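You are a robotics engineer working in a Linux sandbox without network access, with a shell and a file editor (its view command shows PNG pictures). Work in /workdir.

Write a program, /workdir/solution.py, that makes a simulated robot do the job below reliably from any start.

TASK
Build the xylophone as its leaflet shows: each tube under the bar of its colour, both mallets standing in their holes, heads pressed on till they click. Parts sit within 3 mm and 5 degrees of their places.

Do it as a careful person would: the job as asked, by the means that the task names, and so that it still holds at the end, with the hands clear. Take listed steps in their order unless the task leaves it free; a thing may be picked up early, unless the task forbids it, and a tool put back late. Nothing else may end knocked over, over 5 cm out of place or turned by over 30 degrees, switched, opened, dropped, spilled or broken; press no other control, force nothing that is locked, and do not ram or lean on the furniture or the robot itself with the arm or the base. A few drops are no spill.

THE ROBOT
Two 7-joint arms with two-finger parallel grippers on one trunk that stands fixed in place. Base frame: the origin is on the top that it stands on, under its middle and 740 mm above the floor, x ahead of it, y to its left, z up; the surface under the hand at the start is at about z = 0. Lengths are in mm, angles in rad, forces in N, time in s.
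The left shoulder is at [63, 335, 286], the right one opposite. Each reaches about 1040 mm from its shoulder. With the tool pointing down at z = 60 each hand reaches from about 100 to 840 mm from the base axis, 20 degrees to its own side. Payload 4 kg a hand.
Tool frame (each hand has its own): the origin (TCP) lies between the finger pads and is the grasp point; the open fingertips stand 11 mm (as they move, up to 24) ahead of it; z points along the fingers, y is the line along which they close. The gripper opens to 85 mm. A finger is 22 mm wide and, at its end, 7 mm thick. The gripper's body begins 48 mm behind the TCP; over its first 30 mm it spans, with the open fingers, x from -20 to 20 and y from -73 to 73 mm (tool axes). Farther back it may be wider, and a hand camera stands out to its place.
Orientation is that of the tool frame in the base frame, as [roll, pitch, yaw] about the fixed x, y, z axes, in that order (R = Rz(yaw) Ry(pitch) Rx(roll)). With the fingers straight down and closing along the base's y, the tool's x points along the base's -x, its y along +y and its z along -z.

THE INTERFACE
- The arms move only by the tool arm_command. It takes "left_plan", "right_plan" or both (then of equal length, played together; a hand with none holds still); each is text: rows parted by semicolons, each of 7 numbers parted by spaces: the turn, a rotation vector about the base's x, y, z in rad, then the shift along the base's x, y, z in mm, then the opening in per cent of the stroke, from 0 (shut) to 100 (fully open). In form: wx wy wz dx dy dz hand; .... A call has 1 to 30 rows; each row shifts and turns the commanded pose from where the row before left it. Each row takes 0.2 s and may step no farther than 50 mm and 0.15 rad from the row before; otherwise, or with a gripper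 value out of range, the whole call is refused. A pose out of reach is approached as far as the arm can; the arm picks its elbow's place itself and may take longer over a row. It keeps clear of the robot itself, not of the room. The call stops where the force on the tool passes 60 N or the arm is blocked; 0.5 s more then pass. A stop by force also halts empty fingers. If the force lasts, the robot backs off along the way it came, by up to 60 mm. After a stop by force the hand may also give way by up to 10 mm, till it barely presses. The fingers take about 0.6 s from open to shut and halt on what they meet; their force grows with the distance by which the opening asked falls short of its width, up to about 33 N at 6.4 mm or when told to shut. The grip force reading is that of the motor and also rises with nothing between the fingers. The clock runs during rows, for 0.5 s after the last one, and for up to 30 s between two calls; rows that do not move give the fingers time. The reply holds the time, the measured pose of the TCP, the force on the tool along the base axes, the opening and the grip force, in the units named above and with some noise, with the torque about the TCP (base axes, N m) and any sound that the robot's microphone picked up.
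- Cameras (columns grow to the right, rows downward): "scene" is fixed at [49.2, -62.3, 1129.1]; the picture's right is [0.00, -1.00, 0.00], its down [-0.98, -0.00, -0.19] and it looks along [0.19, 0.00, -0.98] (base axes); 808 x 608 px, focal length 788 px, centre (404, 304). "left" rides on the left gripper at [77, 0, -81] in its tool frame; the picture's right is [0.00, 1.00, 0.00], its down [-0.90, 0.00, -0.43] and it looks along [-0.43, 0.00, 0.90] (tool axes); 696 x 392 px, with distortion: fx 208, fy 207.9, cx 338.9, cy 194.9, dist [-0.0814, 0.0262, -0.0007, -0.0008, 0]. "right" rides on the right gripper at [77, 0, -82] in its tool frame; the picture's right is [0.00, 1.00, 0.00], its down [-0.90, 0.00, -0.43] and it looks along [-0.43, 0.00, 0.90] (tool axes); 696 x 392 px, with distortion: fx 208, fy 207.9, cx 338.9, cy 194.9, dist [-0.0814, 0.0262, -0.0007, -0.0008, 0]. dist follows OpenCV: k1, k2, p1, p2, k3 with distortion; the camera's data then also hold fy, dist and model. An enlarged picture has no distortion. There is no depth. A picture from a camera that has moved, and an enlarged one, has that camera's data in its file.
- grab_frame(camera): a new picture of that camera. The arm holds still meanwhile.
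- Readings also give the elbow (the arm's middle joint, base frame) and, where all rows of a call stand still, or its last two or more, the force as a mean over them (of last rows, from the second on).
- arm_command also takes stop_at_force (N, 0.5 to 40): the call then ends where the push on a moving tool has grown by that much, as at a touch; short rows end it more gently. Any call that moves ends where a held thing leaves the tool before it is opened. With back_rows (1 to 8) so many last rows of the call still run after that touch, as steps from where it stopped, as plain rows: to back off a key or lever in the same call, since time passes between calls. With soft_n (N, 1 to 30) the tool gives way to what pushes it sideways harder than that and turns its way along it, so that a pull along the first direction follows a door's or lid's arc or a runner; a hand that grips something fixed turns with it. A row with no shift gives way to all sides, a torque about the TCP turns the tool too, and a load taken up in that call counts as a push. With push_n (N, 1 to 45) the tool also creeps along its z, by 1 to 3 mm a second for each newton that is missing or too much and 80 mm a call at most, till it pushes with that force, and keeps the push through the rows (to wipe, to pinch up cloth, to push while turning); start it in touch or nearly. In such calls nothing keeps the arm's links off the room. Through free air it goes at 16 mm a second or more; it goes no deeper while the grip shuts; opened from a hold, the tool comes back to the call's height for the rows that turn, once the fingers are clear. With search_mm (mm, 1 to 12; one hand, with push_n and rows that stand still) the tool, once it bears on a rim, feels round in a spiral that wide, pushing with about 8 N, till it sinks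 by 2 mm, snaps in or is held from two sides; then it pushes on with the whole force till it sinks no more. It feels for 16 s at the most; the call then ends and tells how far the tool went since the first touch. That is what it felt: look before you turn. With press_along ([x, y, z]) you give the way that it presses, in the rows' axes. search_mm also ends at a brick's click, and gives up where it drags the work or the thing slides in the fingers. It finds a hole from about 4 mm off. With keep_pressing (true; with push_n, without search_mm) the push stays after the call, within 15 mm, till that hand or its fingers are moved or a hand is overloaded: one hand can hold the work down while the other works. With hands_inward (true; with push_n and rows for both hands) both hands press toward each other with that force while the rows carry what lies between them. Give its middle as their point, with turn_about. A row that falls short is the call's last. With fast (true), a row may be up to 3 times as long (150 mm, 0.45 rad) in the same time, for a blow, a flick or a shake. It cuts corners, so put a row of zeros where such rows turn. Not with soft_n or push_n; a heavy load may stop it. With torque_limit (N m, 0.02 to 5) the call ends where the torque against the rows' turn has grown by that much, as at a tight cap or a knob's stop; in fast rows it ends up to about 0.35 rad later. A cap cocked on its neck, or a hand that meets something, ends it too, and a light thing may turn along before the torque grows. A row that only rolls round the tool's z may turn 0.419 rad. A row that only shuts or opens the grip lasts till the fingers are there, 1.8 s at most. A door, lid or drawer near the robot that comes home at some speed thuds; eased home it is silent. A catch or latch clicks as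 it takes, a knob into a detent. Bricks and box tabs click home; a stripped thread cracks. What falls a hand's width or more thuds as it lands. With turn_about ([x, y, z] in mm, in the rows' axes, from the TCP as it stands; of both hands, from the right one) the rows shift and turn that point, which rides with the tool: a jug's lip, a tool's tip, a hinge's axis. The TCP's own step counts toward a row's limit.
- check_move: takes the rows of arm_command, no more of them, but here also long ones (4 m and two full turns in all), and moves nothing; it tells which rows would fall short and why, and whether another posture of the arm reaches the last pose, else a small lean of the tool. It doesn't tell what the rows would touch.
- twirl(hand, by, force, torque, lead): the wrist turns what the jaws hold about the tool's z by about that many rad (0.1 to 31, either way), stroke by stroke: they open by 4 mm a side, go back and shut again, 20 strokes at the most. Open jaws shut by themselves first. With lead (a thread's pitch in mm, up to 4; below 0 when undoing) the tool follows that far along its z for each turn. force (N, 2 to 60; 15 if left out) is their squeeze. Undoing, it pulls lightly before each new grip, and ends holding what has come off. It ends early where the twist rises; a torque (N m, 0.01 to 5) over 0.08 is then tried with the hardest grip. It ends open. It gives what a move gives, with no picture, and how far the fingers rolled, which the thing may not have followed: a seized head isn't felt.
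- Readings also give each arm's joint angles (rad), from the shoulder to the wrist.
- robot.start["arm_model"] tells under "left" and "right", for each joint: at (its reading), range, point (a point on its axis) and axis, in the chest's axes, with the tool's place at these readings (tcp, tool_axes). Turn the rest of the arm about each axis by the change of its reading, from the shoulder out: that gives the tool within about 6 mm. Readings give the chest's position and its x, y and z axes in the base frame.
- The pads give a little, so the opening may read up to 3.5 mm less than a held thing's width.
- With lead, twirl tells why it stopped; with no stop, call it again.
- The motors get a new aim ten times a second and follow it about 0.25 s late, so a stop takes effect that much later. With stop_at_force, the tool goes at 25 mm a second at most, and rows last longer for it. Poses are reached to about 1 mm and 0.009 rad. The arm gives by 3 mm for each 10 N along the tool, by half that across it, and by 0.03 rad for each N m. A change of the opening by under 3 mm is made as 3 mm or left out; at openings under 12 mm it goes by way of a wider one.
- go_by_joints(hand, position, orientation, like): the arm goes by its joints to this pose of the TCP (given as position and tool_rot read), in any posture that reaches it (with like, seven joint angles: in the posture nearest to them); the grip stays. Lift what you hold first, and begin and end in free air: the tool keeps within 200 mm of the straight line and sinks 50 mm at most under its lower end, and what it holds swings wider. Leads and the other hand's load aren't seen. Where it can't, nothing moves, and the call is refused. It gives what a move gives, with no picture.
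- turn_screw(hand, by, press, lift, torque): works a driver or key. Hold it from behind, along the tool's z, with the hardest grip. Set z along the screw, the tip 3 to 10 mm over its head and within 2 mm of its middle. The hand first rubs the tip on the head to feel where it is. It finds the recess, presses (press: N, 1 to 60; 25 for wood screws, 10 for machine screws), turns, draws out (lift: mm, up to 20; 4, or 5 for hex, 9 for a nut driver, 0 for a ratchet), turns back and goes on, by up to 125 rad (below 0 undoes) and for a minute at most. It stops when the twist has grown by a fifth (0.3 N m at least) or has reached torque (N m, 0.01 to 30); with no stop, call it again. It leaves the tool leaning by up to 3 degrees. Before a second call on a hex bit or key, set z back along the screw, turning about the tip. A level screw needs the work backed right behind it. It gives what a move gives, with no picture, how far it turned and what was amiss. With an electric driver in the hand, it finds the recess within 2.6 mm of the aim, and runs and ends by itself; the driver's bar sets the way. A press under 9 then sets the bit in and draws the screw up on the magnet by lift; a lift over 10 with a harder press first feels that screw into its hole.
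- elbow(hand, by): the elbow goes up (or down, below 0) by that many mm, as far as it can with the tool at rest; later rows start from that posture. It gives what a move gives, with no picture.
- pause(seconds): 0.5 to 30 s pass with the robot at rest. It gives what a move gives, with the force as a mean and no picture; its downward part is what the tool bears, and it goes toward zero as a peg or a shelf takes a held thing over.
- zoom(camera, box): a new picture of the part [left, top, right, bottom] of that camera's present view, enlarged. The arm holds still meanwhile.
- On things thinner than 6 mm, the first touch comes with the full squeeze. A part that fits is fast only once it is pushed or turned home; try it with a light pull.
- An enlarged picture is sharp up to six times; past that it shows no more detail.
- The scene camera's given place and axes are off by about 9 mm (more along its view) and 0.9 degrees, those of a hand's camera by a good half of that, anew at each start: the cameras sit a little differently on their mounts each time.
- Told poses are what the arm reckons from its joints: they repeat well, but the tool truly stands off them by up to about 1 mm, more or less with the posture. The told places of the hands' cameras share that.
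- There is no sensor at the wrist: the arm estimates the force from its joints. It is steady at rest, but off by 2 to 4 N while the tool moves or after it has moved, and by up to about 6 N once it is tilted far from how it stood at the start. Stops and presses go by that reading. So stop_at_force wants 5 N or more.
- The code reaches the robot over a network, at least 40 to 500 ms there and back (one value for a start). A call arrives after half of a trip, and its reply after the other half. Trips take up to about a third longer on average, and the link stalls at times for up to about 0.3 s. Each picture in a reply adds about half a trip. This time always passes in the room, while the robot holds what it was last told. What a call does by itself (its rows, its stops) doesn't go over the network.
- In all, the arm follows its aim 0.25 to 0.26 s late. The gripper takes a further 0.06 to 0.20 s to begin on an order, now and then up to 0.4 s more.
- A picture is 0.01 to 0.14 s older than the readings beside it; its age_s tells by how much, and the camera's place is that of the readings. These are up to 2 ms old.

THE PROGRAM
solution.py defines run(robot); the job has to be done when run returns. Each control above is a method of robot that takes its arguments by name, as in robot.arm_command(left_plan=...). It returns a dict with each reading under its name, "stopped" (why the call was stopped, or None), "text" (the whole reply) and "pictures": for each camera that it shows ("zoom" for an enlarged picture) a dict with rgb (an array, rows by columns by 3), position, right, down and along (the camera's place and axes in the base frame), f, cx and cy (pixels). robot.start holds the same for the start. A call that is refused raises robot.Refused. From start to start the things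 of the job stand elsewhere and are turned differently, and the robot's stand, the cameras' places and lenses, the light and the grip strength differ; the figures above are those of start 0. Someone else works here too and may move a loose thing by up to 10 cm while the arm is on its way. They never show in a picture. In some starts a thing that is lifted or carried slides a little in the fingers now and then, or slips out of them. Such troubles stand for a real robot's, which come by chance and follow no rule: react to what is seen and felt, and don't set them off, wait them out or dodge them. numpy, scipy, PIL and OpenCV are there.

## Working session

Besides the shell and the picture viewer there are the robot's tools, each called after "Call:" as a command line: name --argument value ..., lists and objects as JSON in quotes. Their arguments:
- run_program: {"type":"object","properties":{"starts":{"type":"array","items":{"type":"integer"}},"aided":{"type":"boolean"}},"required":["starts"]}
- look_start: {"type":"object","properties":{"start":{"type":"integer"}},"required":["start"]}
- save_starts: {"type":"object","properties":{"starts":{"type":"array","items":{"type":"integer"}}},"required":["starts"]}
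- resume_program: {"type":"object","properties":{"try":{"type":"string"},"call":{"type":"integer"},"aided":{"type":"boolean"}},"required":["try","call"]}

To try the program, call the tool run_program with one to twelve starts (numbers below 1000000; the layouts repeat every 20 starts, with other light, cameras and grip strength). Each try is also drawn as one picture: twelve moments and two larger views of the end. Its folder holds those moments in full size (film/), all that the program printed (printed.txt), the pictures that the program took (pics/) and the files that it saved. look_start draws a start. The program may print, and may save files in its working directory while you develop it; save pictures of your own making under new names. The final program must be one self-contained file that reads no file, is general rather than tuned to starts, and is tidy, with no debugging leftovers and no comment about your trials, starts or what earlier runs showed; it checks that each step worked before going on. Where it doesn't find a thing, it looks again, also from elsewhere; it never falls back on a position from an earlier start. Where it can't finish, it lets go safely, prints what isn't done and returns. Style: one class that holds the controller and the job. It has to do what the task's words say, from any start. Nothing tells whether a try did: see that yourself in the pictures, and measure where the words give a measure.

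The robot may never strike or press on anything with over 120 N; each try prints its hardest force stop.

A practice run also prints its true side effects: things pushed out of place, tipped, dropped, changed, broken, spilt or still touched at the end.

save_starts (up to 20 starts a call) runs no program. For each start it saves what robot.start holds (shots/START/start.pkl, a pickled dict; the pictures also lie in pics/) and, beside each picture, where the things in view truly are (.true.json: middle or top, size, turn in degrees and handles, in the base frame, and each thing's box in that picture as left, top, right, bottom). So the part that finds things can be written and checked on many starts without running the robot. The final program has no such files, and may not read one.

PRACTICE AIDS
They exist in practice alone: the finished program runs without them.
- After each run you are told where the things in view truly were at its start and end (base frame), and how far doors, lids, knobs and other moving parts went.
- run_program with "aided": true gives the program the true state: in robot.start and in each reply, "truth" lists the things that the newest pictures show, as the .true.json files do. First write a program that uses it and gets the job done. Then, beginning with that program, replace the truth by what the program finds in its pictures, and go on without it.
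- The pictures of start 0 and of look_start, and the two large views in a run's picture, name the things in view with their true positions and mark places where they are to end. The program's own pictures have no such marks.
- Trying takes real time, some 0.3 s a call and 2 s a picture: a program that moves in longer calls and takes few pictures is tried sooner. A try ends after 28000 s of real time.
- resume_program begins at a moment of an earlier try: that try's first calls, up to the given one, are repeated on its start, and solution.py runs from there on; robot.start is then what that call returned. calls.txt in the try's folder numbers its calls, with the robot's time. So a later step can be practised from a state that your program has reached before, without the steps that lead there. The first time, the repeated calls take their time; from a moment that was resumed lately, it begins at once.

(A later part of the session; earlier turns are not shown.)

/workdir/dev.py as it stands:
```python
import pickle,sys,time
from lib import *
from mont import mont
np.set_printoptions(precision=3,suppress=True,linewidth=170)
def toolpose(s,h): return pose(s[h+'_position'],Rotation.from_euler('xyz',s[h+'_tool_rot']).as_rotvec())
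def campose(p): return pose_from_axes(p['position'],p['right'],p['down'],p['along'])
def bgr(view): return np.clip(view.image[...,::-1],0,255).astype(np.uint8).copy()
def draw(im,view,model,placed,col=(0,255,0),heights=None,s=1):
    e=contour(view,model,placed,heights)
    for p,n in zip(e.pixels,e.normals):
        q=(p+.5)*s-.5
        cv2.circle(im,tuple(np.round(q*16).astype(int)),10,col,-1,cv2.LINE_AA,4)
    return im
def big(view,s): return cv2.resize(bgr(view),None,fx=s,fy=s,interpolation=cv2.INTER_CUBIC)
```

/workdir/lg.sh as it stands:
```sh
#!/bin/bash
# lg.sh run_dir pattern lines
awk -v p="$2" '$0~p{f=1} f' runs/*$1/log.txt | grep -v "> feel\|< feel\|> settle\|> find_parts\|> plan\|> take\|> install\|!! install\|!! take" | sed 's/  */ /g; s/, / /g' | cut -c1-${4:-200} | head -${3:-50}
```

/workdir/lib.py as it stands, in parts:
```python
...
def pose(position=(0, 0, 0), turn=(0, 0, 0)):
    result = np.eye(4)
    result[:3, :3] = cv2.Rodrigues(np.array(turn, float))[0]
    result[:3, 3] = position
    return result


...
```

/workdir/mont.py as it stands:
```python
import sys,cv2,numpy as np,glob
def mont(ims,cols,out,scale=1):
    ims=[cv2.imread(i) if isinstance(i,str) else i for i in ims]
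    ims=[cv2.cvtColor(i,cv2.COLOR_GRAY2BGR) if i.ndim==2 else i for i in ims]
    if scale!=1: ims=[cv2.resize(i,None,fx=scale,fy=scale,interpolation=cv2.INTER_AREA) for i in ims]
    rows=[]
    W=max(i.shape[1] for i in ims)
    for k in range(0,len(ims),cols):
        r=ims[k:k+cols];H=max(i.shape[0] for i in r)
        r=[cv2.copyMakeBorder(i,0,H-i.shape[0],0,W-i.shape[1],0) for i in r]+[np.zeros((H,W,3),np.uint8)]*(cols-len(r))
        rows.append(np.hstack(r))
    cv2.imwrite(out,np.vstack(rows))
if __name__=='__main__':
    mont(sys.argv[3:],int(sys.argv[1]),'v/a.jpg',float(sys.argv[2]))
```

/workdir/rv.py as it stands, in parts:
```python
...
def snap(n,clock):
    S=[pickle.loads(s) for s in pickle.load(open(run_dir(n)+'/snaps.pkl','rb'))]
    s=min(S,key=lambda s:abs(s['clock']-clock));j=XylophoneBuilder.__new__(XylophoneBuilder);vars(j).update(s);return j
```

```bash
cd /workdir && cat src/d_search.py src/e_paths.py
```

```text
# ---------------------------------------------------------------- finding things

LEVEL = (1e-4, 1e-4, 0.3, 25, 25, 0.2)
CELL = 5.0


def blobs(view, colour, area, height):
    """The middles, on a level plane, of the patches of a colour whose area is in a range."""
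    middles = []
    for threshold in (0.4, 0.85):
        mask = ((likeness(view, colour) > threshold) & (view.free > 0)).astype(np.uint8)
        _, _, sizes, pixels = cv2.connectedComponentsWithStats(mask)
        for size, pixel in zip(sizes[1:, cv2.CC_STAT_AREA], pixels[1:]):
            middle = on_level(view, pixel, height)
            depth = (middle - view.camera[:3, 3]) @ view.camera[:3, 2]
            if (area[0] < size * (depth / view.focal) ** 2 < area[1]
                    and all(np.linalg.norm(middle - other) > 5 for other in middles)):
                middles.append(middle)
    return middles


def frame_guesses(view):
    """Frame poses at which two coloured patches are rings, or the dots of bars over them."""
    for height in (PLATE_TOP, RAIL_TOP + BAR_THICKNESS):
        patches = [(place, middle) for colour, place in zip(NOTES, RING_PLACES)
                   for middle in blobs(view, colour, (70, 1100), height)]
        for (first, start), (second, end) in product(patches, patches):
            if first > second + 50 and abs(np.linalg.norm(start - end) / (first - second) - 1) < 0.08:
                along = unit(start - end)
                yield pose_from_axes((start - first * along) * (1, 1, 0), np.cross(along, UP), along, UP)


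def resting(model):
    """How a part is laid out: the pose that has a patch of it over the origin, and that patch."""
    def way(point, height, turn, colour, area, spread=LEVEL):
        return Record(pose=pose(height * UP, turn) @ pose(-np.array(point, float)), height=height,
                      colour=colour, area=area, spread=spread)

    if model.kind == "bar":
        return way((0, 0, BAR_THICKNESS), BAR_THICKNESS, (0, 0, 0), model.colour, (60, 400))
    if model.kind == "stick":
        return way((0, 0, HANDLE_LENGTH / 2), 19, (0, 90 * DEG, 0), "black", (350, 1400))
    colour, least = ("dark", 80) if model.kind == "tube" else ("white", 200)
    return way((0, 0, model.height), model.height, (0, 0, 0), colour, (least, 900),
               (1e-4, 1e-4, 1e-4, 25, 25, 0.2))


def at_rest(model, placed):
    """Whether a part is as it was laid out, rather than as it may be after a fall."""
    usual = resting(model).pose
    slopes = np.arccos(np.clip([placed[2, 2], usual[2, 2]], -1, 1))
    heights = [middle_of(model, frame)[2] for frame in (placed, usual)]
    return np.ptp(slopes) < 0.05 and np.ptp(heights) < 3.5


def core(piece):
    """Points well inside a solid or a mark."""
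    middle = piece.points.mean(axis=0)
    points = piece.points[::1 + len(piece.points) // 24]
    return np.vstack([middle + share * (points - middle) for share in (0.3, 0.55, 0.8)])


def fill(view, colour, points, weights=1.0):
    """How little a picture lacks a colour at a set of points, or at each of several sets."""
    pixels = project(view, points)
    weights = weights * sample(view.free, pixels)
    lack = (1 - sample(likeness(view, colour), pixels)) * weights
    return 1 - lack.sum(axis=-1) / (weights.sum(axis=-1) + 0.1)


def cover(view, model, placed, heights=None):
    """How well a part's main solid and its coloured marks are filled with their colours."""
    shown = [flat for flat in model.marks if flat.colour == model.colour and facing(view, placed, flat)]
    fills = []
    for piece in [model.solids[0], *shown]:
        points = apply(placed, core(piece))
        weights = 1.0 if heights is None else in_sight(heights, points, view.camera[:3, 3])
        fills.append(fill(view, piece.colour or model.colour, points, weights))
    return float(min(fills))


def support(views, model, placed, heights):
    """How well pictures bear out a part's edges and colours, and what share of it they can show."""
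    scores, shares = np.transpose([agreement(view, model, placed, heights) for view in views])
    covers = np.array([cover(view, model, placed, heights) for view in views])
    return np.average(scores * np.minimum(1, covers / 0.65), weights=shares + 1e-6), shares.max()


def sightings(view, model, heights):
    """The poses at which a picture may show a part at rest, each with its support."""
    way, found = resting(model), []
    for middle in blobs(view, way.colour, way.area, way.height):
        if not in_sight(heights, middle[None], view.camera[:3, 3])[0]:
            continue
        yaws = np.arange(0, 180, 7.5) * DEG if way.spread[2] > 0.01 else (0,)
        best = max((pose(middle * (1, 1, 0), yaw * UP) for yaw in yaws),
                   key=lambda option: cover(view, model, option @ way.pose))
        if cover(view, model, best @ way.pose) < 0.3:
            continue
        for turn in (0, np.pi) if model.kind == "stick" else (0,):
            placed = fit([view], model, best @ pose(turn=turn * UP) @ way.pose, way.spread, 10,
                         heights, pose(middle))
            found.append((*support([view], model, placed, heights), placed))
    return found


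def evidence(views, colours, points, known, heights):
    """How many pictures show a colour at each point that the known solids do not account for,
    less those that lack it there."""
    shown, votes = [], np.zeros(points.shape[:-1])
    for view in views:
        like = np.max([likeness(view, colour) for colour in colours], axis=0)
        worth = np.where(like > 0.4, masked(view, known).free, -1) * view.free
        shown.append(sample(worth, project(view, points)))
    some = np.max(shown, axis=0) > 0
    for view, worth in zip(views, shown):
        worth[some] *= in_sight(heights, points[some], view.camera[:3, 3])
        votes += worth
    return votes


def rods(votes, points, length):
    """Poses whose x axis, over a length, runs through the cells of a grid that have most votes."""
    cloud = points[votes > 1.5]
    if len(cloud) < 20:
        return []
    generator = np.random.default_rng(0)
    middles, others = cloud[generator.integers(len(cloud), size=(2, 40000))]
    spans = np.linalg.norm(others - middles, axis=1)
    near = (spans > 0.25 * length) & (spans < length)
    axes = unit(others[near] - middles[near])
    middles = middles[near] + axes * generator.uniform(0, 0.6 * length, (len(axes), 1))
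    line = middles[:, None] + axes[:, None] * np.linspace(-0.47, 0.47, 20)[:, None] * length
    cells = np.moveaxis(line - points[0, 0, 0], -1, 0) / CELL
    sums = map_coordinates(uniform_filter(votes, 3), cells, order=1, cval=-1).mean(axis=1)
    found = []
    while len(found) < 5 and sums.max(initial=0) > 0.3:
        best = np.argmax(sums)
        side = unit(np.cross(UP, axes[best]) + 1e-6)
        found.append(pose_from_axes(middles[best], axes[best], side, np.cross(axes[best], side)))
        sums[(np.linalg.norm(middles - middles[best], axis=1) < 15) & (np.abs(axes @ axes[best]) > 0.985)] = 0
    return found


def tumble_guesses(model, body, rod):
    """The poses to try for a part whose main body lies about a rod, or about its middle if it is short."""
    if model.kind == "bar":
        options = [rod @ pose(turn=(roll * DEG, 0, 0)) for roll in range(0, 360, 45)]
    elif model.kind == "stick":
        options = [rod @ pose(turn=(0, side * 90 * DEG, 0)) for side in (-1, 1)]
    else:
        ways = [(0, 0), (0, 180), *product(range(0, 360, 30), (90,))]
        options = [pose(rod[:3, 3], yaw * DEG * UP) @ pose(turn=(0, slope * DEG, 0)) for yaw, slope in ways]
    return [option @ pose(-body.points.mean(axis=0)) for option in options]


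def marking(views, model, placed):
    """How far the pictures speak for or against the mark that tells which way up a part is."""
    flat = Record(kind="mark", solids=[], marks=model.marks[:1])
    scores = [agreement(view, flat, placed) for view in views if flat.marks and facing(view, placed, flat.marks[0])]
    return max((score - 0.35 for score, share in scores if share > 0.5), default=0)


def tumbles(views, model, spot, known, heights):
    """The poses near a spot at which pictures from several sides may show a part that has fallen."""
    body = model.solids[0 if model.kind != "tube" else 1]
    colours = {model.colour, body.colour or model.colour}
    grid = np.mgrid[-220:220:CELL, -220:220:CELL, CELL / 2:170:CELL]
    points = np.moveaxis(grid, 0, -1) + spot * (1, 1, 0)
    votes = evidence(views, colours, points.reshape(-1, *points.shape[2:]), known, heights)
    votes = np.where(points[..., 0] > 0, votes.reshape(points.shape[:-1]), -1)
    shell = skin([piece.points for piece in model.solids], 6)
    found = []
    for rod in rods(votes, points, np.ptp(body.points, axis=0).max()):
        for placed in tumble_guesses(model, body, rod):
            spread = (0.04, 0.15, 0.15, 12, 8, 8) if model.kind in ("bar", "stick") else (0.2, 0.2, 0.2, 8, 8, 8)
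            for reach in (12, 5, 3):
                placed = fit(views, model, placed, spread, reach, heights, rod)
            score, share = support(views, model, placed, heights)
            fresh = evidence(views, colours, apply(placed, core(body))[None], known, heights).mean()
            afloat = abs(headroom(heights, apply(placed, shell)))
            if score > 0.4 and share > 0.4 and fresh > 0.3 and afloat < 25:
                found.append((score + 0.35 * marking(views, model, placed) - 0.015 * np.clip(afloat - 4, 0, 10),
                              placed))
    return found


def on_table(model, placed):
    """A measured pose, set on the table if it all but touches it."""
    lowest = np.vstack(placed_solids(model, placed))[:, 2].min()
    return raised(placed, -lowest) if lowest < 3 else placed


# ---------------------------------------------------------------- ways

def tilt_and_spin(tool):
    """A tool pose's orientation as a spin about the vertical, followed by a tilt."""
    axis = np.cross(-UP, tool[:3, 2])
    tilt = axis / np.sinc(np.arccos(np.clip(-tool[2, 2], -1, 1)) / np.pi)
    upright = pose(turn=-tilt) @ tool
    return tilt, np.arctan2(upright[1, 0], upright[0, 0])


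def sweep(shoulder, start, end, wrist_turn):
    """Poses from start to end that keep off the shoulder, the last joint turning as given."""
    wrists = [apply(tool, (0, 0, -150)) - shoulder for tool in (start, end)]
    (first_tilt, first_spin), (last_tilt, last_spin) = tilt_and_spin(start), tilt_and_spin(end)
    swing = np.linalg.norm([*(last_tilt - first_tilt), wrist_turn])
    count = int(min(max(np.linalg.norm(wrists[1] - wrists[0]) / 40, swing / 0.26), 24)) + 1
    line = np.linspace(*wrists, count + 1)
    radii = np.linalg.norm(line[:, :2], axis=1, keepdims=True)
    line[:, :2] *= np.maximum(1, min(radii[0], radii[-1], 320) / radii)
    headings = np.unwrap(np.arctan2(line[:, 1], line[:, 0]))
    twist = last_spin - first_spin - (headings[-1] - headings[0])
    twist -= 2 * np.pi * np.round((twist + wrist_turn) / (2 * np.pi))
    spins = first_spin + headings - headings[0] + np.linspace(0, twist, count + 1)
    tilts = np.linspace(first_tilt, last_tilt, count + 1)
    return [pose(shoulder + wrist, tilt) @ downward((0, 0, 0), spin) @ pose((0, 0, 150))
            for wrist, tilt, spin in zip(line, tilts, spins)]


def plan_rows(poses, gap, stride=46.0, turn=0.14):
    """The rows of an arm plan that leads through these poses in steps no longer than given."""
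    rows = []
    for start, end in zip(poses, poses[1:]):
        step = difference(start, end)
        count = int(max(np.linalg.norm(step[:3]) / turn, np.linalg.norm(step[3:]) / stride)) + 1
        numbers = np.r_[step / count, np.clip(100 * gap / STROKE, 0, 100)]
        rows += [" ".join(f"{number:.5f}" for number in numbers)] * count
    return rows


def zoom_box(lens, tool, points):
    """The box in a hand camera's picture that holds these points."""
    seen = apply(inverse(tool @ lens.mount @ lens.correction), points)
    slopes = seen[:, :2] / np.maximum(seen[:, 2:], 0.5 * np.linalg.norm(seen, axis=1)[:, None])
    squares = (slopes ** 2).sum(axis=1, keepdims=True)
    pixels = lens.middle + lens.focal * slopes * (1 + lens.bend[0] * squares
                                                  + lens.bend[1] * squares ** 2)
    low, high = pixels.min(axis=0), pixels.max(axis=0)
    half = lens.size / 2 * np.clip(((high - low) / lens.size).max(), 0.18, 0.6)
    middle = np.clip((low + high) / 2, half + 2, lens.size - half - 2)
    return np.r_[middle - half, middle + half].astype(int).tolist()


def read_lens(picture, tool):
    camera = pose_from_axes(*(picture[key] for key in ("position", "right", "down", "along")))
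    return Record(mount=inverse(tool) @ camera, correction=np.eye(4), cast=(0, 0), sure=False,
                  focal=picture["f"], middle=np.array([picture["cx"], picture["cy"]]),
                  bend=picture["dist"], size=np.array(picture["rgb"].shape[1::-1]))


def mount_correction(views, frames):
    """The camera's offset on its mount that makes one level frame of those seen in the views."""
    points = np.vstack([part.points[::6] for part in FRAME.marks])
    targets = [project(view, apply(frame, points)) for view, frame in zip(views, frames)]
    shown = [sample(view.free, pixels) > 0.5 for view, pixels in zip(views, targets)]

    def errors(state):
        world = apply(pose((*state[6:8], 0), state[8] * UP) @ levelled(frames[0]), points)
        gaps = []
        for view, target, kept in zip(views, targets, shown):
            trial = Record(camera=view.told @ pose(state[3:6], state[:3]), focal=view.focal,
                           middle=view.middle)
            scale = np.linalg.norm(world.mean(axis=0) - view.told[:3, 3]) / view.focal
            gaps.append((project(trial, world) - target)[kept].ravel() * scale / np.sqrt(kept.sum()))
        return np.r_[np.concatenate(gaps), 10 * state[:3], 0.02 * state[3:6]]

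    result = least_squares(errors, np.zeros(9), x_scale="jac")
    return pose(result.x[3:6], result.x[:3]), np.sqrt(2 * result.cost / len(views))


def levelled(frame):
    return pose(frame[:3, 3] * (1, 1, 0), np.arctan2(frame[1, 0], frame[0, 0]) * UP)


# ---------------------------------------------------------------- grips

MARGINS = (0, 2, 5, 9)  # room round other things, and what a grip costs that leaves less
CROWDING_COSTS = (np.inf, 7.0, 1.5, 0.5)


def grip_at(point, bite, pitch, width, cost):
    """A grip whose fingertips reach past a point of the part by the bite."""
    tool = downward(point, 0, pitch * DEG) @ pose((0, 0, bite - finger_tip(width)))
    return Record(pose=tool, width=width, cost=cost)


def bar_grips(model):
    """The ways to hold a bar, from each of its four long faces."""
    end, found = model.length / 2 - 12, []
    for quarter, x, pitch in product(range(4), (0, 30, -30, 55, -55, end, -end),
                                     (0, -20, 20, -40, 40, -55, 55)):
        width, height = (model.width, BAR_THICKNESS)[::(-1) ** quarter]
        z = height / 2 - 9 + 6 * np.cos(pitch * DEG) + PAD_HALF_WIDTH * abs(np.sin(pitch * DEG))
        cost = abs(x) / 70 + (abs(pitch) + max(pitch, 0)) / 50 + 1.5 * (pitch > 20)
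        grip = grip_at((x, 0, z), 6, pitch, width, cost)
        grip.pose = pose(BAR_THICKNESS / 2 * UP, (quarter * 90 * DEG, 0, 0)) @ grip.pose
        found.append(grip)
    return found


def grips(model):
    """The ways to hold a part, best first: the tool's pose in the part's frame, width and cost."""
    if model.kind == "bar":
        found = bar_grips(model)
    elif model.kind == "stick":
        found = [grip_at(z * UP, 5, pitch, model.width, abs(z - 105) / 30 + abs(pitch + 45) / 20)
                 for z in (105, 95, 115) for pitch in (-45, -55, -35, -65, -75, -90)]
        found.append(grip_at(90 * UP, 2.5, -90, model.width, 3))
    else:
        bite = 7.0 if model.kind == "tube" else 9.0
        found = [grip_at((model.height - 5) * UP, bite, pitch, model.width,
                         abs(pitch) / 40 + max(pitch, 0) / 20)
                 for pitch in (0, -12, 12, -25, 25, -40, 40, -55)]
        found.append(grip_at((model.height - 8) * UP, 4, -55, model.width, 2))
    return sorted(found, key=lambda grip: grip.cost)


def tipped(model):
    """Poses from which a bar that is let go falls flat, dot up, and those in which it stays over."""
    end, side = model.length / 2, model.width / 2
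    ways = [((-end, 0, 0), (0, -slope, 0)) for slope in (45, 55, 65)]
    ways += [((0, -side, 0), (45, 0, 0)), ((0, 0, 0), (90, 0, 0)), ((0, 0, 0), (180, 0, 0))]
    return [on_table(model, pose(edge, np.multiply(turn, DEG)) @ pose(np.negative(edge)))
            for edge, turn in ways]


def spins(model):
    """The turns about its own z axis that leave a part as it is."""
    return [pose(turn=angle * DEG * UP) for angle in range(0, 360, 180 if model.kind == "bar" else 15)]


def crowding(maps, tool, gaps):
    """What it costs to have the hand at a pose, by how near it comes to other things."""
    points = apply(tool, np.vstack([hand_points(round(gaps[0]))]
                                   + [finger_points(round(gap)) for gap in gaps[1:]]))
    points[:, 2] -= 0.06 * np.maximum(np.linalg.norm(points - tool[:3, 3], axis=1) - 35, 0)
    for heights, cost in zip(maps, CROWDING_COSTS):
        if headroom(heights, points) < 0.8:
            return cost
    return 0.0


def strain(arm, tool):
    """What it costs an arm to have its tool at a pose, by its reach and the turn of its wrist."""
    x, y, z = apply(tool, (0, 0, -310)) - arm.points[1]
    twist = np.angle(np.exp(1j * (tilt_and_spin(tool)[1] - np.arctan2(y, x))))
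    reach = np.linalg.norm((x, y, z))
    return 0.08 * twist ** 2 + (max(reach - 600, 360 - reach, 0) / 100) ** 2


def mistrust(part, tool):
    """What a tool pose costs for being like those with which the work on a part went wrong."""
    return 2.5 * sum(alike(tool, failure.tool, 25) for failure in part.failures)


def cheapest(arm, options, height):
    """Of the options for a tool pose, the cheapest that the arm reaches, also higher up."""
    costs = [option.cost + strain(arm, option.tool) for option in options]
    for index in np.argsort(costs)[:14]:
        tool = options[index].tool
        if np.isfinite(costs[index]) and all(
                posture(arm, raised(tool, lift)) is not None for lift in (0, height)):
            return Record(**{**vars(options[index]), "cost": costs[index]})
    return None


def centred(model, grip):
    """A grip as it is once the closing pads have squared the part up between them."""
    part = inverse(grip)
    if model.kind == "bar":
        wrong = max(part[:3, 1], part[:3, 2], key=lambda side: abs(side[1]))
        right = np.array([0, np.sign(wrong[1]), 0])
    else:
        wrong, right = part[:3, 2], unit(part[:3, 2] * (1, 0, 1))
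    axis = part[:3, 0 if model.kind == "bar" else 2]
    middle = middle_of(model, part)
    held = middle + axis * ((18 * UP - middle) @ axis)
    return inverse(nudged(part, np.r_[np.cross(wrong, right), 0, -held[1], 0], held))
```

```bash
cd /workdir && python mont.py 5 0.5 runs/020_start23?/film/11_*.png && ./lg.sh 020_start234 "insert red bar" 200 170 | awk '$1>425' | head -120
```

```text
 426.8 #287 arm r 4 [236.9 -355.9 155.3] F [-2.4 -1.3 -0.9] gap 34.0 q -0.5 0.3 -0.5 2.3 0.2 1.0 -0.1 
 428.2 #288 arm r 4 [237.2 -356.0 224.9] F [-0.4 0.5 -1.5] gap 34.0 q -0.6 0.1 -0.5 2.1 0.1 1.3 0.0 
 429.6 TRUE red-dot bar [228.0 -356.0 100.0] 90.0 0
 429.6 fit follow_frame frame view83 at [ 229.5 -461.6 -0.1] d [-0. 0. -0.] [ 0.2 0.1 -0.1] agree 0.79 0.12
 429.6 > sits red bar [view83]
 429.6 fit sits bar view83 at [ 228.9 -357.1 92.9] d [-0.001 0.002 -0.006] [-0.4 -0.3 -1.1] agree 0.89 0.93
 429.6 < sits True
 429.6 > choose [first stick,second stick]
 429.6 < plan {hand=right take={tool=<243.5 -768.1 28.4|151 48> width=7.00 gap=27.00 room=0.00 cost=1.07} leave={tool=<204.1 -588.7 149.8|-60 45> goal=<197.2 -576.7 31.0|
 429.6 < choose second stick
 429.6 < plan {hand=right take={tool=<243.5 -768.1 28.4|151 48> width=7.00 gap=27.00 room=0.00 cost=1.07} leave={tool=<204.1 -588.7 149.8|-60 45> goal=<197.2 -576.7 31.0|
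 429.6 > travel <243.5 -768.1 148.4|151 48>
 429.6 #291 arm r 30 [242.4 -733.1 153.7] F [-0.8 -0.1 1.3] gap 85.2 q -0.7 1.0 0.4 1.1 0.1 1.8 -2.3 
 439.9 #292 arm r 4 [244.1 -767.4 148.9] F [0.0 -1.0 -0.5] gap 85.2 q -0.8 1.1 0.5 0.9 0.1 1.9 -2.5 
 441.3 < find_parts [first stick]
 441.3 fit confirm stick view84 at [ 138. -713.2 21.1] d [-0. -0. -0.008] [ 0.5 0.1 -0. ] agree 0.97 0.89
 441.3 > choose [first stick,second stick]
 441.3 < plan {hand=right take={tool=<239.0 -766.2 32.5|151 28> width=7.00 gap=27.00 room=0.00 cost=0.56} leave={tool=<212.5 -585.6 144.2|-30 64> goal=<197.2 -576.7 31.0|
 441.3 < plan {hand=right take={tool=<310.1 -674.3 33.1|-59 0> width=25.00 gap=45.00 room=0.00 cost=0.00} leave={tool=<299.3 -51.8 33.1|45 0> goal=<299.3 -51.8 0.0|0 57> 
 441.3 < choose second head
 441.3 < plan {hand=right take={tool=<310.1 -674.3 33.1|-59 0> width=25.00 gap=45.00 room=0.00 cost=0.00} leave={tool=<299.3 -51.8 33.1|45 0> goal=<299.3 -51.8 0.0|0 57> 
 441.3 > travel <310.1 -674.3 153.1|-59 0>
 441.3 #295 arm r 23 [309.8 -674.2 153.1] F [-1.7 -1.0 -0.4] gap 85.2 q -1.2 0.5 -0.3 1.8 0.2 0.9 -0.3 
 453.0 < find_parts [second head,first stick]
 453.0 #297 arm r 5 [310.9 -674.6 63.2] F [-3.0 -2.0 0.5] gap 45.1 q -1.1 0.6 -0.3 1.9 0.3 0.6 -0.3 
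 455.1 fit confirm head view86 at [ 311.6 -675.3 0.1] d [0. 0. 0.002] [ 0.4 -0.3 0.1] agree 0.82 1.00
 455.1 #299 arm r 8 {'stop_at_force': 8.0} [311.7 -675.0 33.2] F [-0.5 -1.5 1.4] gap 45.1 q -1.1 0.7 -0.2 1.9 0.3 0.6 -0.4 
 457.4 fit confirm head view87 at [ 311.8 -675.5 0. ] d [ 0. 0. -0.003] [ 0.2 -0.2 0. ] agree 0.75 1.00
 457.4 #301 arm r 1 [311.6 -675.0 33.4] F [-1.0 -1.0 0.6] gap 24.8 q -1.1 0.7 -0.2 1.9 0.3 0.6 -0.4 
 458.9 #302 arm r 4 [311.8 -675.4 73.7] F [-0.3 -1.5 -0.7] gap 24.8 q -1.1 0.6 -0.3 1.9 0.2 0.7 -0.3 
 460.2 < take {hand=right take={tool=<311.1 -675.0 33.1|-60 0> width=25.00 gap=45.00 room=0.00 cost=0.00} leave={tool=<299.3 -51.8 33.1|45 0> goal=<299.3 -51.8 0.0|0 57> 
 460.2 > set_aside second head [<299.3 -51.8 0.0|0 57>]
 460.2 > travel <298.9 -52.1 78.4|45 0>
 460.2 #304 arm r 25 [297.7 -51.7 79.0] F [-1.9 -0.8 -0.8] gap 24.8 q 0.3 0.6 -0.7 2.1 0.7 0.7 -0.7 
 466.1 #305 arm r 11 {'stop_at_force': 8.0} [299.0 -51.6 32.7] F [-1.3 -1.4 1.4] gap 24.8 q 0.4 0.7 -0.6 2.1 0.8 0.6 -0.8 stopped in row 11 (right hand): 
 469.3 > let_go 37.00
 469.3 #306 arm r 1 [299.0 -51.7 32.6] F [-1.2 -1.6 0.7] gap 36.8 q 0.4 0.7 -0.6 2.1 0.8 0.6 -0.8 
 470.3 #307 arm r 4 [298.8 -51.7 57.9] F [-1.8 -1.0 -2.4] gap 36.8 q 0.4 0.7 -0.7 2.1 0.7 0.6 -0.8 
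 471.6 #308 arm r 4 [298.9 -52.1 127.7] F [-1.1 -1.2 -0.7] gap 36.8 q 0.3 0.5 -0.8 2.0 0.5 0.8 -0.6 
 473.0 > choose [first stick,second stick]
 473.0 < plan {hand=right take={tool=<239.0 -766.2 32.5|151 28> width=7.00 gap=27.00 room=0.00 cost=0.56} leave={tool=<212.5 -585.6 144.2|-30 64> goal=<197.2 -576.7 31.0|
 473.0 < plan {hand=right take={tool=<243.3 -770.3 32.8|151 45> width=7.00 gap=27.00 room=0.00 cost=1.00} leave={tool=<270.9 -586.5 149.8|-45 44> goal=<261.2 -576.8 31.0|
 473.0 > make_room [first stick,second stick]
 473.0 !! make_room RuntimeError('there is no grip on the first stick')
 473.0 > look_for first stick
 473.0 #309 arm r 1 [298.8 -52.1 127.5] F [-1.0 -1.1 -0.5] gap 85.2 q 0.3 0.5 -0.8 2.0 0.5 0.8 -0.6 
 481.4 > travel <169.0 -758.7 248.2|-75 0>
 481.4 #311 arm r 29 [168.9 -758.5 249.1] F [-0.9 0.8 -0.9] gap 85.2 q -1.5 0.4 -0.2 1.6 0.1 1.2 -0.0 
 488.1 TRUE mallet head [297.0 -54.0 12.0] 107.0 0
 488.1 > travel <186.9 -702.9 248.2|39 0>
 488.1 #314 arm r 19 [187.0 -702.3 248.1] F [-0.1 -0.7 0.1] gap 85.2 q -1.7 0.3 -0.6 1.7 0.2 1.1 1.7 
 492.7 > travel <125.7 -719.2 248.2|170 0>
 492.7 #317 arm r 30 [143.4 -713.6 247.8] F [-0.2 -0.2 -1.4] gap 85.2 q -1.4 0.3 -0.1 1.8 0.0 1.1 -0.7 
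 499.6 #318 arm r 15 [124.3 -718.7 248.2] F [-0.7 -0.5 -1.8] gap 85.2 q -1.3 0.3 0.2 1.8 -0.0 1.1 -1.9 
 503.2 > sits first stick [view88]
 503.2 fit sits stick view88 at [ 261.2 -576.8 31. ] d [0. 0. 0.] [0. 0. 0.] agree 0.00 0.00
 503.2 < sits False
 503.2 > sits first stick [view89]
 503.2 fit sits stick view89 at [ 261.2 -576.8 31. ] d [0. 0. 0.] [0. 0. 0.] agree 0.00 0.00
 503.2 < sits False
 503.2 > sits first stick [view90]
 503.2 fit sits stick view90 at [ 261.2 -576.8 31. ] d [0. 0. 0.] [0. 0. 0.] agree 0.00 0.00
 503.2 < sits False
 503.2 > sits first stick [view88,view89,view90]
 503.2 fit sits stick view90 at [ 261.2 -576.8 31. ] d [0. 0. 0.] [0. 0. 0.] agree 0.00 0.00
 503.2 < sits False
 503.2 < find_parts [first stick,first head]
 503.2 > choose [first stick,second stick]
 503.2 < plan {hand=right take={tool=<239.0 -766.2 32.5|151 28> width=7.00 gap=27.00 room=0.00 cost=0.56} leave={tool=<212.5 -585.6 144.2|-30 64> goal=<197.2 -576.7 31.0|
 503.2 < choose second stick
 503.2 < plan {hand=right take={tool=<239.0 -766.2 32.5|151 28> width=7.00 gap=27.00 room=0.00 cost=0.56} leave={tool=<212.5 -585.6 144.2|-30 64> goal=<197.2 -576.7 31.0|
 503.2 > travel <239.0 -766.2 152.5|151 28>
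 503.2 #321 arm r 9 [238.2 -765.9 152.3] F [-2.9 -0.5 1.6] gap 85.2 q -0.9 0.8 0.3 1.2 0.1 1.5 -2.6 
 511.6 < find_parts [first stick]
 511.6 fit confirm stick view91 at [ 138.1 -713.4 21.1] d [-0. -0. -0.002] [ 0.1 -0.1 -0. ] agree 0.97 0.91
 511.6 > choose [first stick,second stick]
 511.6 < plan {hand=right take={tool=<230.6 -766.9 30.8|155 39> width=7.00 gap=27.00 room=0.00 cost=1.06} leave={tool=<205.2 -590.6 137.2|-60 55> goal=<197.2 -576.7 31.0|
 511.6 < plan {hand=right take={tool=<242.1 -769.2 32.8|151 44> width=7.00 gap=27.00 room=0.00 cost=0.97} leave={tool=<270.9 -586.5 149.8|-45 44> goal=<261.2 -576.8 31.0|
 511.6 > make_room [first stick,second stick]
 511.6 !! make_room RuntimeError('there is no grip on the first stick')
 511.6 > look_for first stick
 511.6 #323 arm r 1 [238.1 -765.8 152.5] F [-2.8 -0.3 1.4] gap 85.2 q -0.9 0.8 0.3 1.3 0.1 1.5 -2.6 
 520.5 > travel <167.5 -758.1 248.2|-75 0>
 520.5 #325 arm r 25 [166.4 -758.1 247.9] F [1.1 0.0 -0.9] gap 85.2 q -1.6 0.4 -0.4 1.6 0.2 1.2 -0.1 
 526.4 > travel <185.6 -702.3 248.2|39 0>
 526.4 #328 arm r 21 [185.7 -702.4 247.8] F [-1.1 -1.4 -0.8] gap 85.2 q -1.9 0.4 -1.0 1.7 0.4 1.2 1.6 
 531.5 > travel <124.3 -718.4 248.2|170 0>
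 531.5 #331 arm r 30 [142.9 -713.9 247.2] F [-1.7 -0.1 -0.5] gap 85.2 q -1.6 0.3 -0.3 1.7 0.1 1.1 -0.8 
 538.4 #332 arm r 15 [123.0 -719.7 247.2] F [-0.6 -1.1 -1.5] gap 85.2 q -1.5 0.3 -0.1 1.7 0.0 1.1 -1.9 
 542.0 > sits first stick [view92]
 542.0 fit sits stick view92 at [ 261.2 -576.8 31. ] d [0. 0. 0.] [0. 0. 0.] agree 0.00 0.00
 542.0 < sits False
 542.0 > sits first stick [view93]
 542.0 fit sits stick view93 at [ 261.2 -576.8 31. ] d [0. 0. 0.] [0. 0. 0.] agree 0.00 0.00
 542.0 < sits False
 542.0 > sits first stick [view94]
 542.0 fit sits stick view94 at [ 261.2 -576.8 31. ] d [0. 0. 0.] [0. 0. 0.] agree 0.00 0.00
 542.0 < sits False
 542.0 > sits first stick [view92,view93,view94]
 542.0 fit sits stick view94 at [ 261.2 -576.8 31. ] d [0. 0. 0.] [0. 0. 0.] agree 0.00 0.00
 542.0 < sits False
 542.0 < find_parts [first stick,first head]
 542.0 > choose [first stick,second stick]
 542.0 < plan {hand=right take={tool=<239.5 -771.6 30.3|155 39> width=7.00 gap=19.00 room=0.30 cost=1.47} leave={tool=<205.2 -590.6 147.2|-60 55> goal=<197.2 -576.7 31.0|
 542.0 < choose second stick
 542.0 < plan {hand=right take={tool=<239.5 -771.6 30.3|155 39> width=7.00 gap=19.00 room=0.30 cost=1.47} leave={tool=<205.2 -590.6 147.2|-60 55> goal=<197.2 -576.7 31.0|
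 542.0 > travel <239.5 -771.6 150.3|155 39>
 542.0 #335 arm r 10 [238.3 -771.9 149.9] F [-1.5 -2.2 1.5] gap 85.2 q -1.0 1.1 0.1 0.8 0.2 1.9 -2.5 
 551.6 < find_parts [first stick]
 551.6 fit confirm stick view95 at [ 137.8 -713.2 21.1] d [-0. -0. 0.005] [-0.3 0.2 -0. ] agree 0.96 0.91
 551.6 > choose [first stick,second stick]
 551.6 < plan {hand=right take={tool=<233.9 -768.6 33.4|153 21> width=7.00 gap=27.00 room=0.00 cost=0.71} leave={tool=<192.3 -594.9 141.0|-105 74> goal=<197.2 -576.7 31.0
 551.6 < plan {hand=right take={tool=<241.8 -769.0 32.8|151 44> width=7.00 gap=27.00 room=0.00 cost=0.97} leave={tool=<270.9 -586.5 149.8|-45 44> goal=<261.2 -576.8 31.0|
 551.6 > make_room [first stick,second stick]
 551.6 !! make_room RuntimeError('there is no grip on the first stick')
 551.6 > look_for first stick
 551.6 #337 arm r 1 [238.2 -771.9 150.1] F [-1.5 -2.2 1.7] gap 85.2 q -1.0 1.1 0.1 0.8 0.2 1.9 -2.5 
 565.1 > travel <167.3 -757.6 248.2|-75 0>
 565.1 #339 arm r 23 [167.5 -757.6 248.0] F [-0.1 -0.6 -2.4] gap 85.2 q -1.8 0.5 -0.7 1.6 0.3 1.2 -0.3 
 570.6 > travel <185.4 -701.9 248.2|39 0>
```

View /workdir/v/a.jpg

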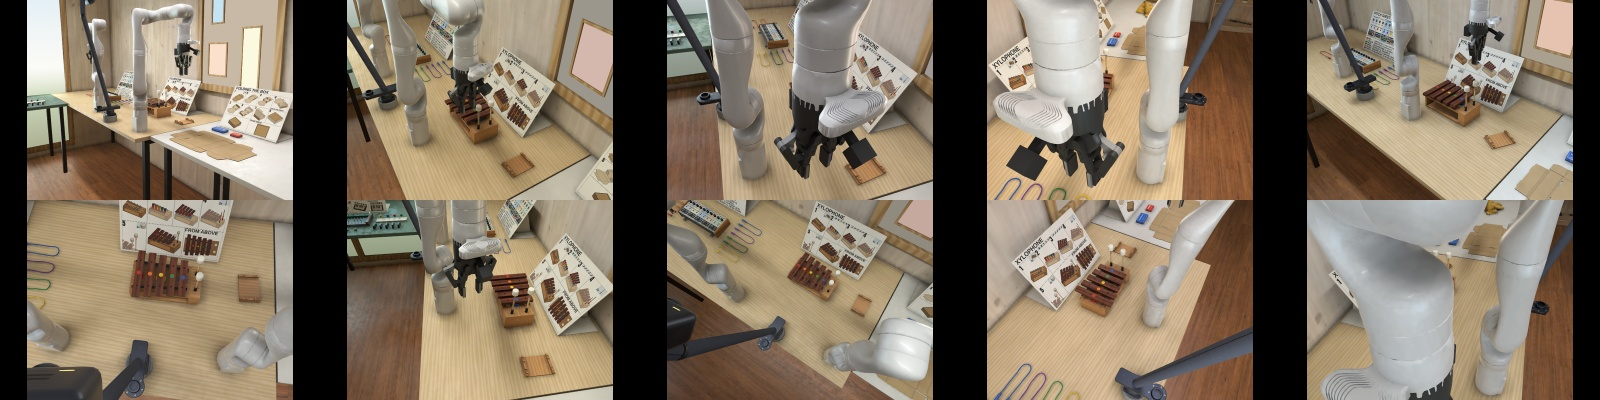

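```bash
cd /workdir && cat > ends.py <<'E'
import sys,pickle,glob,cv2,numpy as np
from mont import mont
import lib
sys.modules['solution']=lib
ims=[]
for d in sorted(glob.glob('runs/%s_start*'%sys.argv[1])):
    ps=sorted(glob.glob(d+'/pics/*zoom*.png'))
    if not ps: continue
    im=cv2.imread(ps[-2]);im=cv2.resize(im,(520,293));cv2.putText(im,d[-8:],(5,20),0,.7,(0,0,255),2);ims.append(im)
mont(ims,3,'v/a.jpg')
E
ls runs/020_start234/pics | tail -3; python ends.py 020; awk '$1>429 && $1<474' runs/020_start234/log.txt | grep -v "#\|travel" | cut -c1-260 | head -50
```

```text
530_zoom.png
533_scene.json
533_scene.png
 429.6      TRUE red-dot bar [228.0, -356.0, 100.0] 90.0 0
 429.6   fit follow_frame frame view83 at [ 229.5 -461.6   -0.1] d [-0.  0. -0.] [ 0.2  0.1 -0.1] agree 0.79 0.12
 429.6   > sits red bar [view83]
 429.6    fit sits bar view83 at [ 228.9 -357.1   92.9] d [-0.001  0.002 -0.006] [-0.4 -0.3 -1.1] agree 0.89 0.93
 429.6   < sits True
 429.6  > choose [first stick,second stick]
 429.6   > plan second stick
 429.6   < plan {hand=right take={tool=<243.5 -768.1 28.4|151 48> width=7.00 gap=27.00 room=0.00 cost=1.07} leave={tool=<204.1 -588.7 149.8|-60 45> goal=<197.2 -576.7 31.0|0 57> drop=0 cost=0.00} cost=1.07}
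 429.6  < choose second stick
 429.6  > take second stick
 429.6   > plan second stick
 429.6   < plan {hand=right take={tool=<243.5 -768.1 28.4|151 48> width=7.00 gap=27.00 room=0.00 cost=1.07} leave={tool=<204.1 -588.7 149.8|-60 45> goal=<197.2 -576.7 31.0|0 57> drop=0 cost=0.00} cost=1.07}
 441.3   > find_parts [view84]
 441.3   < find_parts [first stick]
 441.3   fit confirm stick view84 at [ 138.  -713.2   21.1] d [-0.    -0.    -0.008] [ 0.5  0.1 -0. ] agree 0.97 0.89
 441.3   > plan second stick
 441.3   !! take RuntimeError('there is no grip on the second stick')
 441.3  > choose [first stick,second stick]
 441.3   > plan second stick
 441.3   > plan first stick
 441.3   > plan second stick
 441.3   < plan {hand=right take={tool=<239.0 -766.2 32.5|151 28> width=7.00 gap=27.00 room=0.00 cost=0.56} leave={tool=<212.5 -585.6 144.2|-30 64> goal=<197.2 -576.7 31.0|0 57> drop=0 cost=0.01} cost=2.56}
 441.3   > plan first stick
 441.3   > plan second head
 441.3   < plan {hand=right take={tool=<310.1 -674.3 33.1|-59 0> width=25.00 gap=45.00 room=0.00 cost=0.00} leave={tool=<299.3 -51.8 33.1|45 0> goal=<299.3 -51.8 0.0|0 57> drop=0 cost=0.00} cost=0.00}
 441.3  < choose second head
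 441.3  > take second head
 441.3   > plan second head
 441.3   < plan {hand=right take={tool=<310.1 -674.3 33.1|-59 0> width=25.00 gap=45.00 room=0.00 cost=0.00} leave={tool=<299.3 -51.8 33.1|45 0> goal=<299.3 -51.8 0.0|0 57> drop=0 cost=0.00} cost=0.00}
 453.0   > find_parts [view85]
 453.0   < find_parts [second head,first stick]
 455.1   fit confirm head view86 at [ 311.6 -675.3    0.1] d [0.    0.    0.002] [ 0.4 -0.3  0.1] agree 0.82 1.00
 457.4   fit confirm head view87 at [ 311.8 -675.5    0. ] d [ 0.     0.    -0.003] [ 0.2 -0.2  0. ] agree 0.75 1.00
 460.2  < take {hand=right take={tool=<311.1 -675.0 33.1|-60 0> width=25.00 gap=45.00 room=0.00 cost=0.00} leave={tool=<299.3 -51.8 33.1|45 0> goal=<299.3 -51.8 0.0|0 57> drop=0 cost=0.00} cost=0.00}
 460.2  > set_aside second head [<299.3 -51.8 0.0|0 57>]
 469.3   > let_go 37.00
 473.0  > choose [first stick,second stick]
 473.0   > plan second stick
 473.0   > plan first stick
 473.0   > plan second stick
 473.0   < plan {hand=right take={tool=<239.0 -766.2 32.5|151 28> width=7.00 gap=27.00 room=0.00 cost=0.56} leave={tool=<212.5 -585.6 144.2|-30 64> goal=<197.2 -576.7 31.0|0 57> drop=0 cost=0.01} cost=2.56}
 473.0   > plan first stick
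 473.0   > plan first stick
 473.0   < plan {hand=right take={tool=<243.3 -770.3 32.8|151 45> width=7.00 gap=27.00 room=0.00 cost=1.00} leave={tool=<270.9 -586.5 149.8|-45 44> goal=<261.2 -576.8 31.0|0 57> drop=0 cost=0.00} cost=1.00}
 473.0   > plan second stick
 473.0   > plan second stick
 473.0   > plan first stick
 473.0  > make_room [first stick,second stick]
 473.0   > plan_drag first stick
 473.0   > plan_drag second stick
```

View /workdir/v/a.jpg

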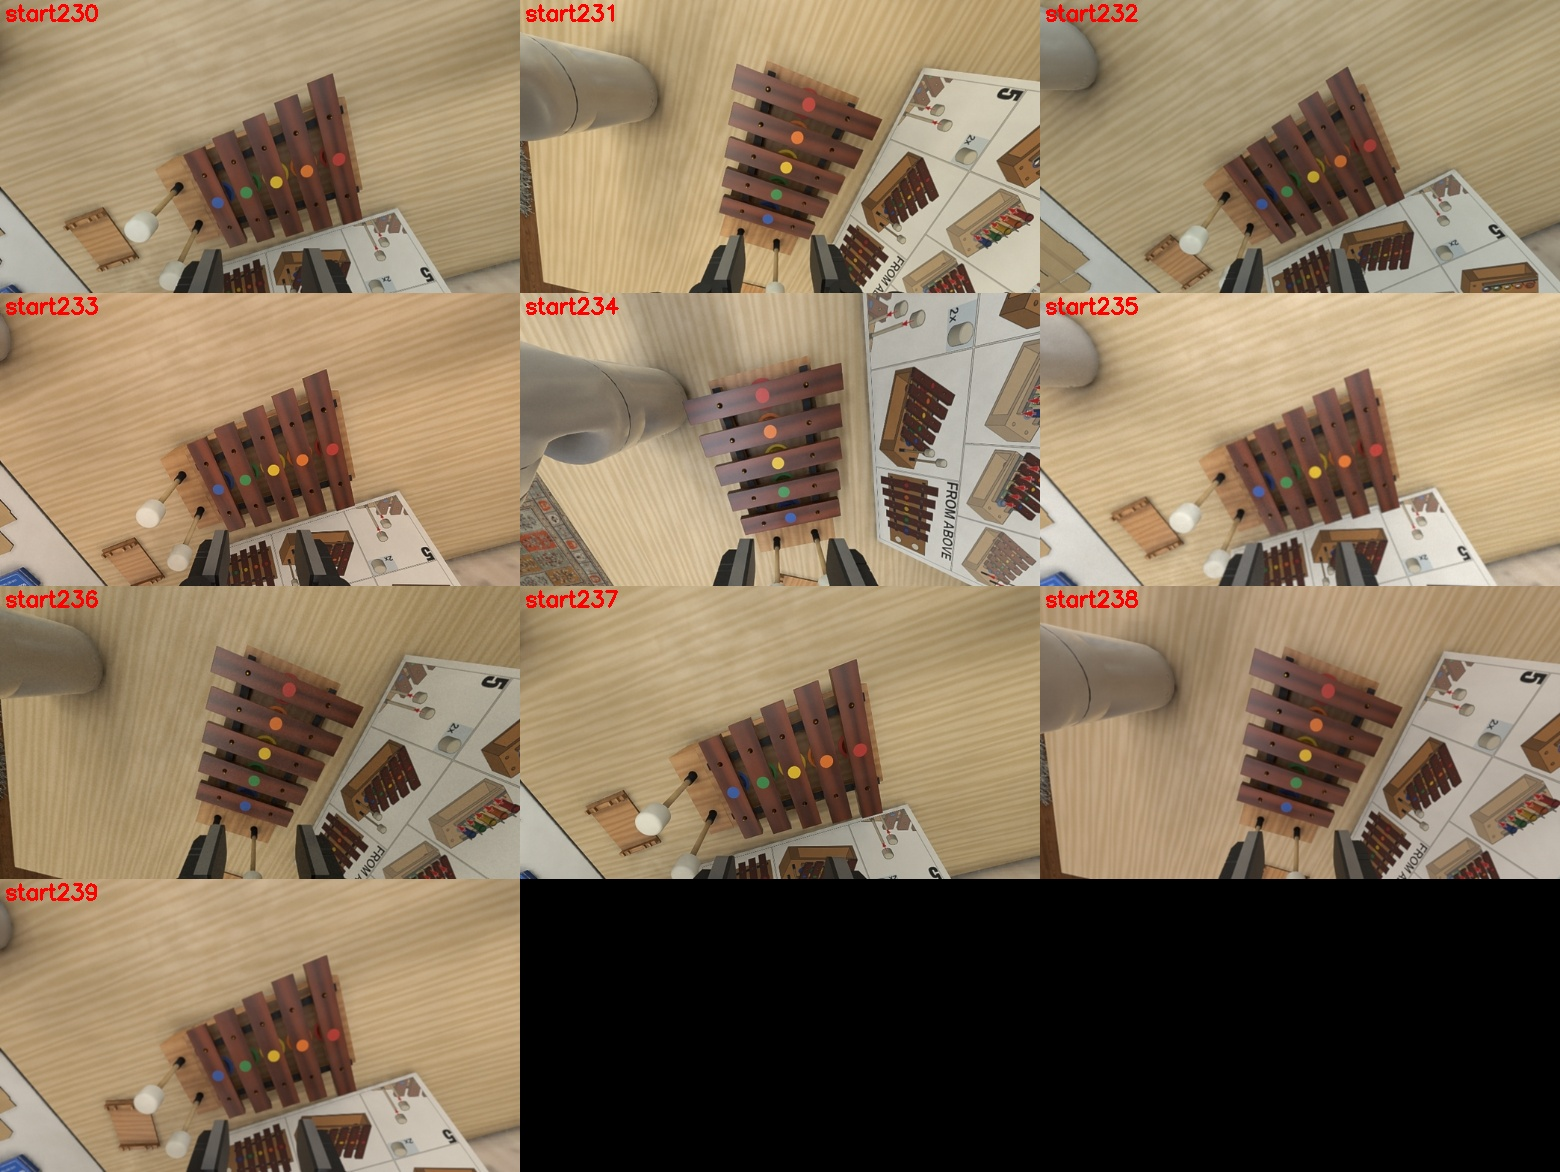

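```bash
cd /workdir && cat rv.py; cat > t37.py <<'E'
from rv import *
import sys
np.set_printoptions(precision=2,suppress=True,linewidth=200)
for t in (429,441,473,503):
    j=snap('020_start234',t) 
    print(t,[ (p.name,p.pose[:3,3],p.pose[:3,2]) for p in j.steps[2] if p.pose is not None], j.rest[:3,3])
E
python t37.py
```

```text
from dev import *
import glob,types
def run_dir(n): return sorted(glob.glob('runs/*'+n))[-1]
def load(n): return pickle.load(open(run_dir(n)+'/views.pkl','rb'))
def view(V,i):
    v=V[i];r=make_view(dict(v['pic'],rgb=cv2.imdecode(v['jpg'],1)[...,::-1]),v['lens'],v['gap']);r.index=i;return r
def model_of(kind,colour):
    return FRAME if kind=='frame' else [p.model for s in kit() for p in s if p.model.kind==kind and p.model.colour==colour][0]
def snap(n,clock):
    S=[pickle.loads(s) for s in pickle.load(open(run_dir(n)+'/snaps.pkl','rb'))]
    s=min(S,key=lambda s:abs(s['clock']-clock));j=XylophoneBuilder.__new__(XylophoneBuilder);vars(j).update(s);return jTraceback (most recent call last):
  File "/workdir/t37.py", line 6, in <module>
    print(t,[ (p.name,p.pose[:3,3],p.pose[:3,2]) for p in j.steps[2] if p.pose is not None], j.rest[:3,3])
                                                                                             ~~~~~~^^^^^^
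TypeError: 'NoneType' object is not subscriptable
```

```bash
cd /workdir && sed -i 's/j.rest\[:3,3\]/j.rest/' t37.py && python t37.py; grep -n "stick" runs/020_start234/log.txt | awk '$2<430' | cut -c1-200 | head -20
```

```text
429 [('first stick', array([ 114.3 , -755.59,   19.  ]), array([ 0.88, -0.48, -0.  ])), ('second stick', array([ 137.5 , -713.37,   21.17]), array([ 0.88, -0.46, -0.06]))] None
441 [('first stick', array([ 137.17, -712.74,   19.  ]), array([ 0.88, -0.47,  0.  ])), ('second stick', array([ 138.01, -713.23,   21.13]), array([ 0.88, -0.47, -0.06]))] None
473 [('first stick', array([ 138.92, -713.61,   19.  ]), array([ 0.88, -0.48, -0.  ])), ('second stick', array([ 138.01, -713.23,   21.13]), array([ 0.88, -0.47, -0.06]))] None
503 [('first stick', array([ 114.61, -755.59,   19.  ]), array([ 0.88, -0.48,  0.  ])), ('second stick', array([ 138.01, -713.23,   21.13]), array([ 0.88, -0.47, -0.06]))] None
54:  94.5  < find_parts [green tube,blue bar,yellow bar,orange bar,green bar,red bar,first head,red tube,second head,yellow tube,blue tube,orange tube,first stick]
55:  94.5  > look_for second stick
66: 122.7      TRUE stick rest [201.0, -774.0, 10.0] -119.0 0
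70: 130.8   > sits second stick [view14]
71: 130.8    fit sits stick view14 at [ 196. -576.   31.] d [0. 0. 0.] [0. 0. 0.] agree 0.00 0.00
73: 130.8   > sits second stick [view15]
74: 130.8    fit sits stick view15 at [ 196. -576.   31.] d [0. 0. 0.] [0. 0. 0.] agree 0.00 0.00
76: 130.8   > sits second stick [view16]
77: 130.8    fit sits stick view16 at [ 196. -576.   31.] d [0. 0. 0.] [0. 0. 0.] agree 0.00 0.00
79: 130.8   > sits second stick [view14,view15,view16]
80: 130.8    fit sits stick view16 at [ 196. -576.   31.] d [0. 0. 0.] [0. 0. 0.] agree 0.00 0.00
83: 130.8   < find_parts [first stick,green tube,first head,second head]
84: 130.8   > find_fallen second stick [view14,view15,view16] [  38.198 -861.092    0.031]
251: 235.4   < find_parts [red tube,second head,first head,first stick,orange tube]
659: 429.6  > choose [first stick,second stick]
660: 429.6   > plan second stick
662: 429.6  < choose second stick
663: 429.6  > take second stick
664: 429.6   > plan second stick
```

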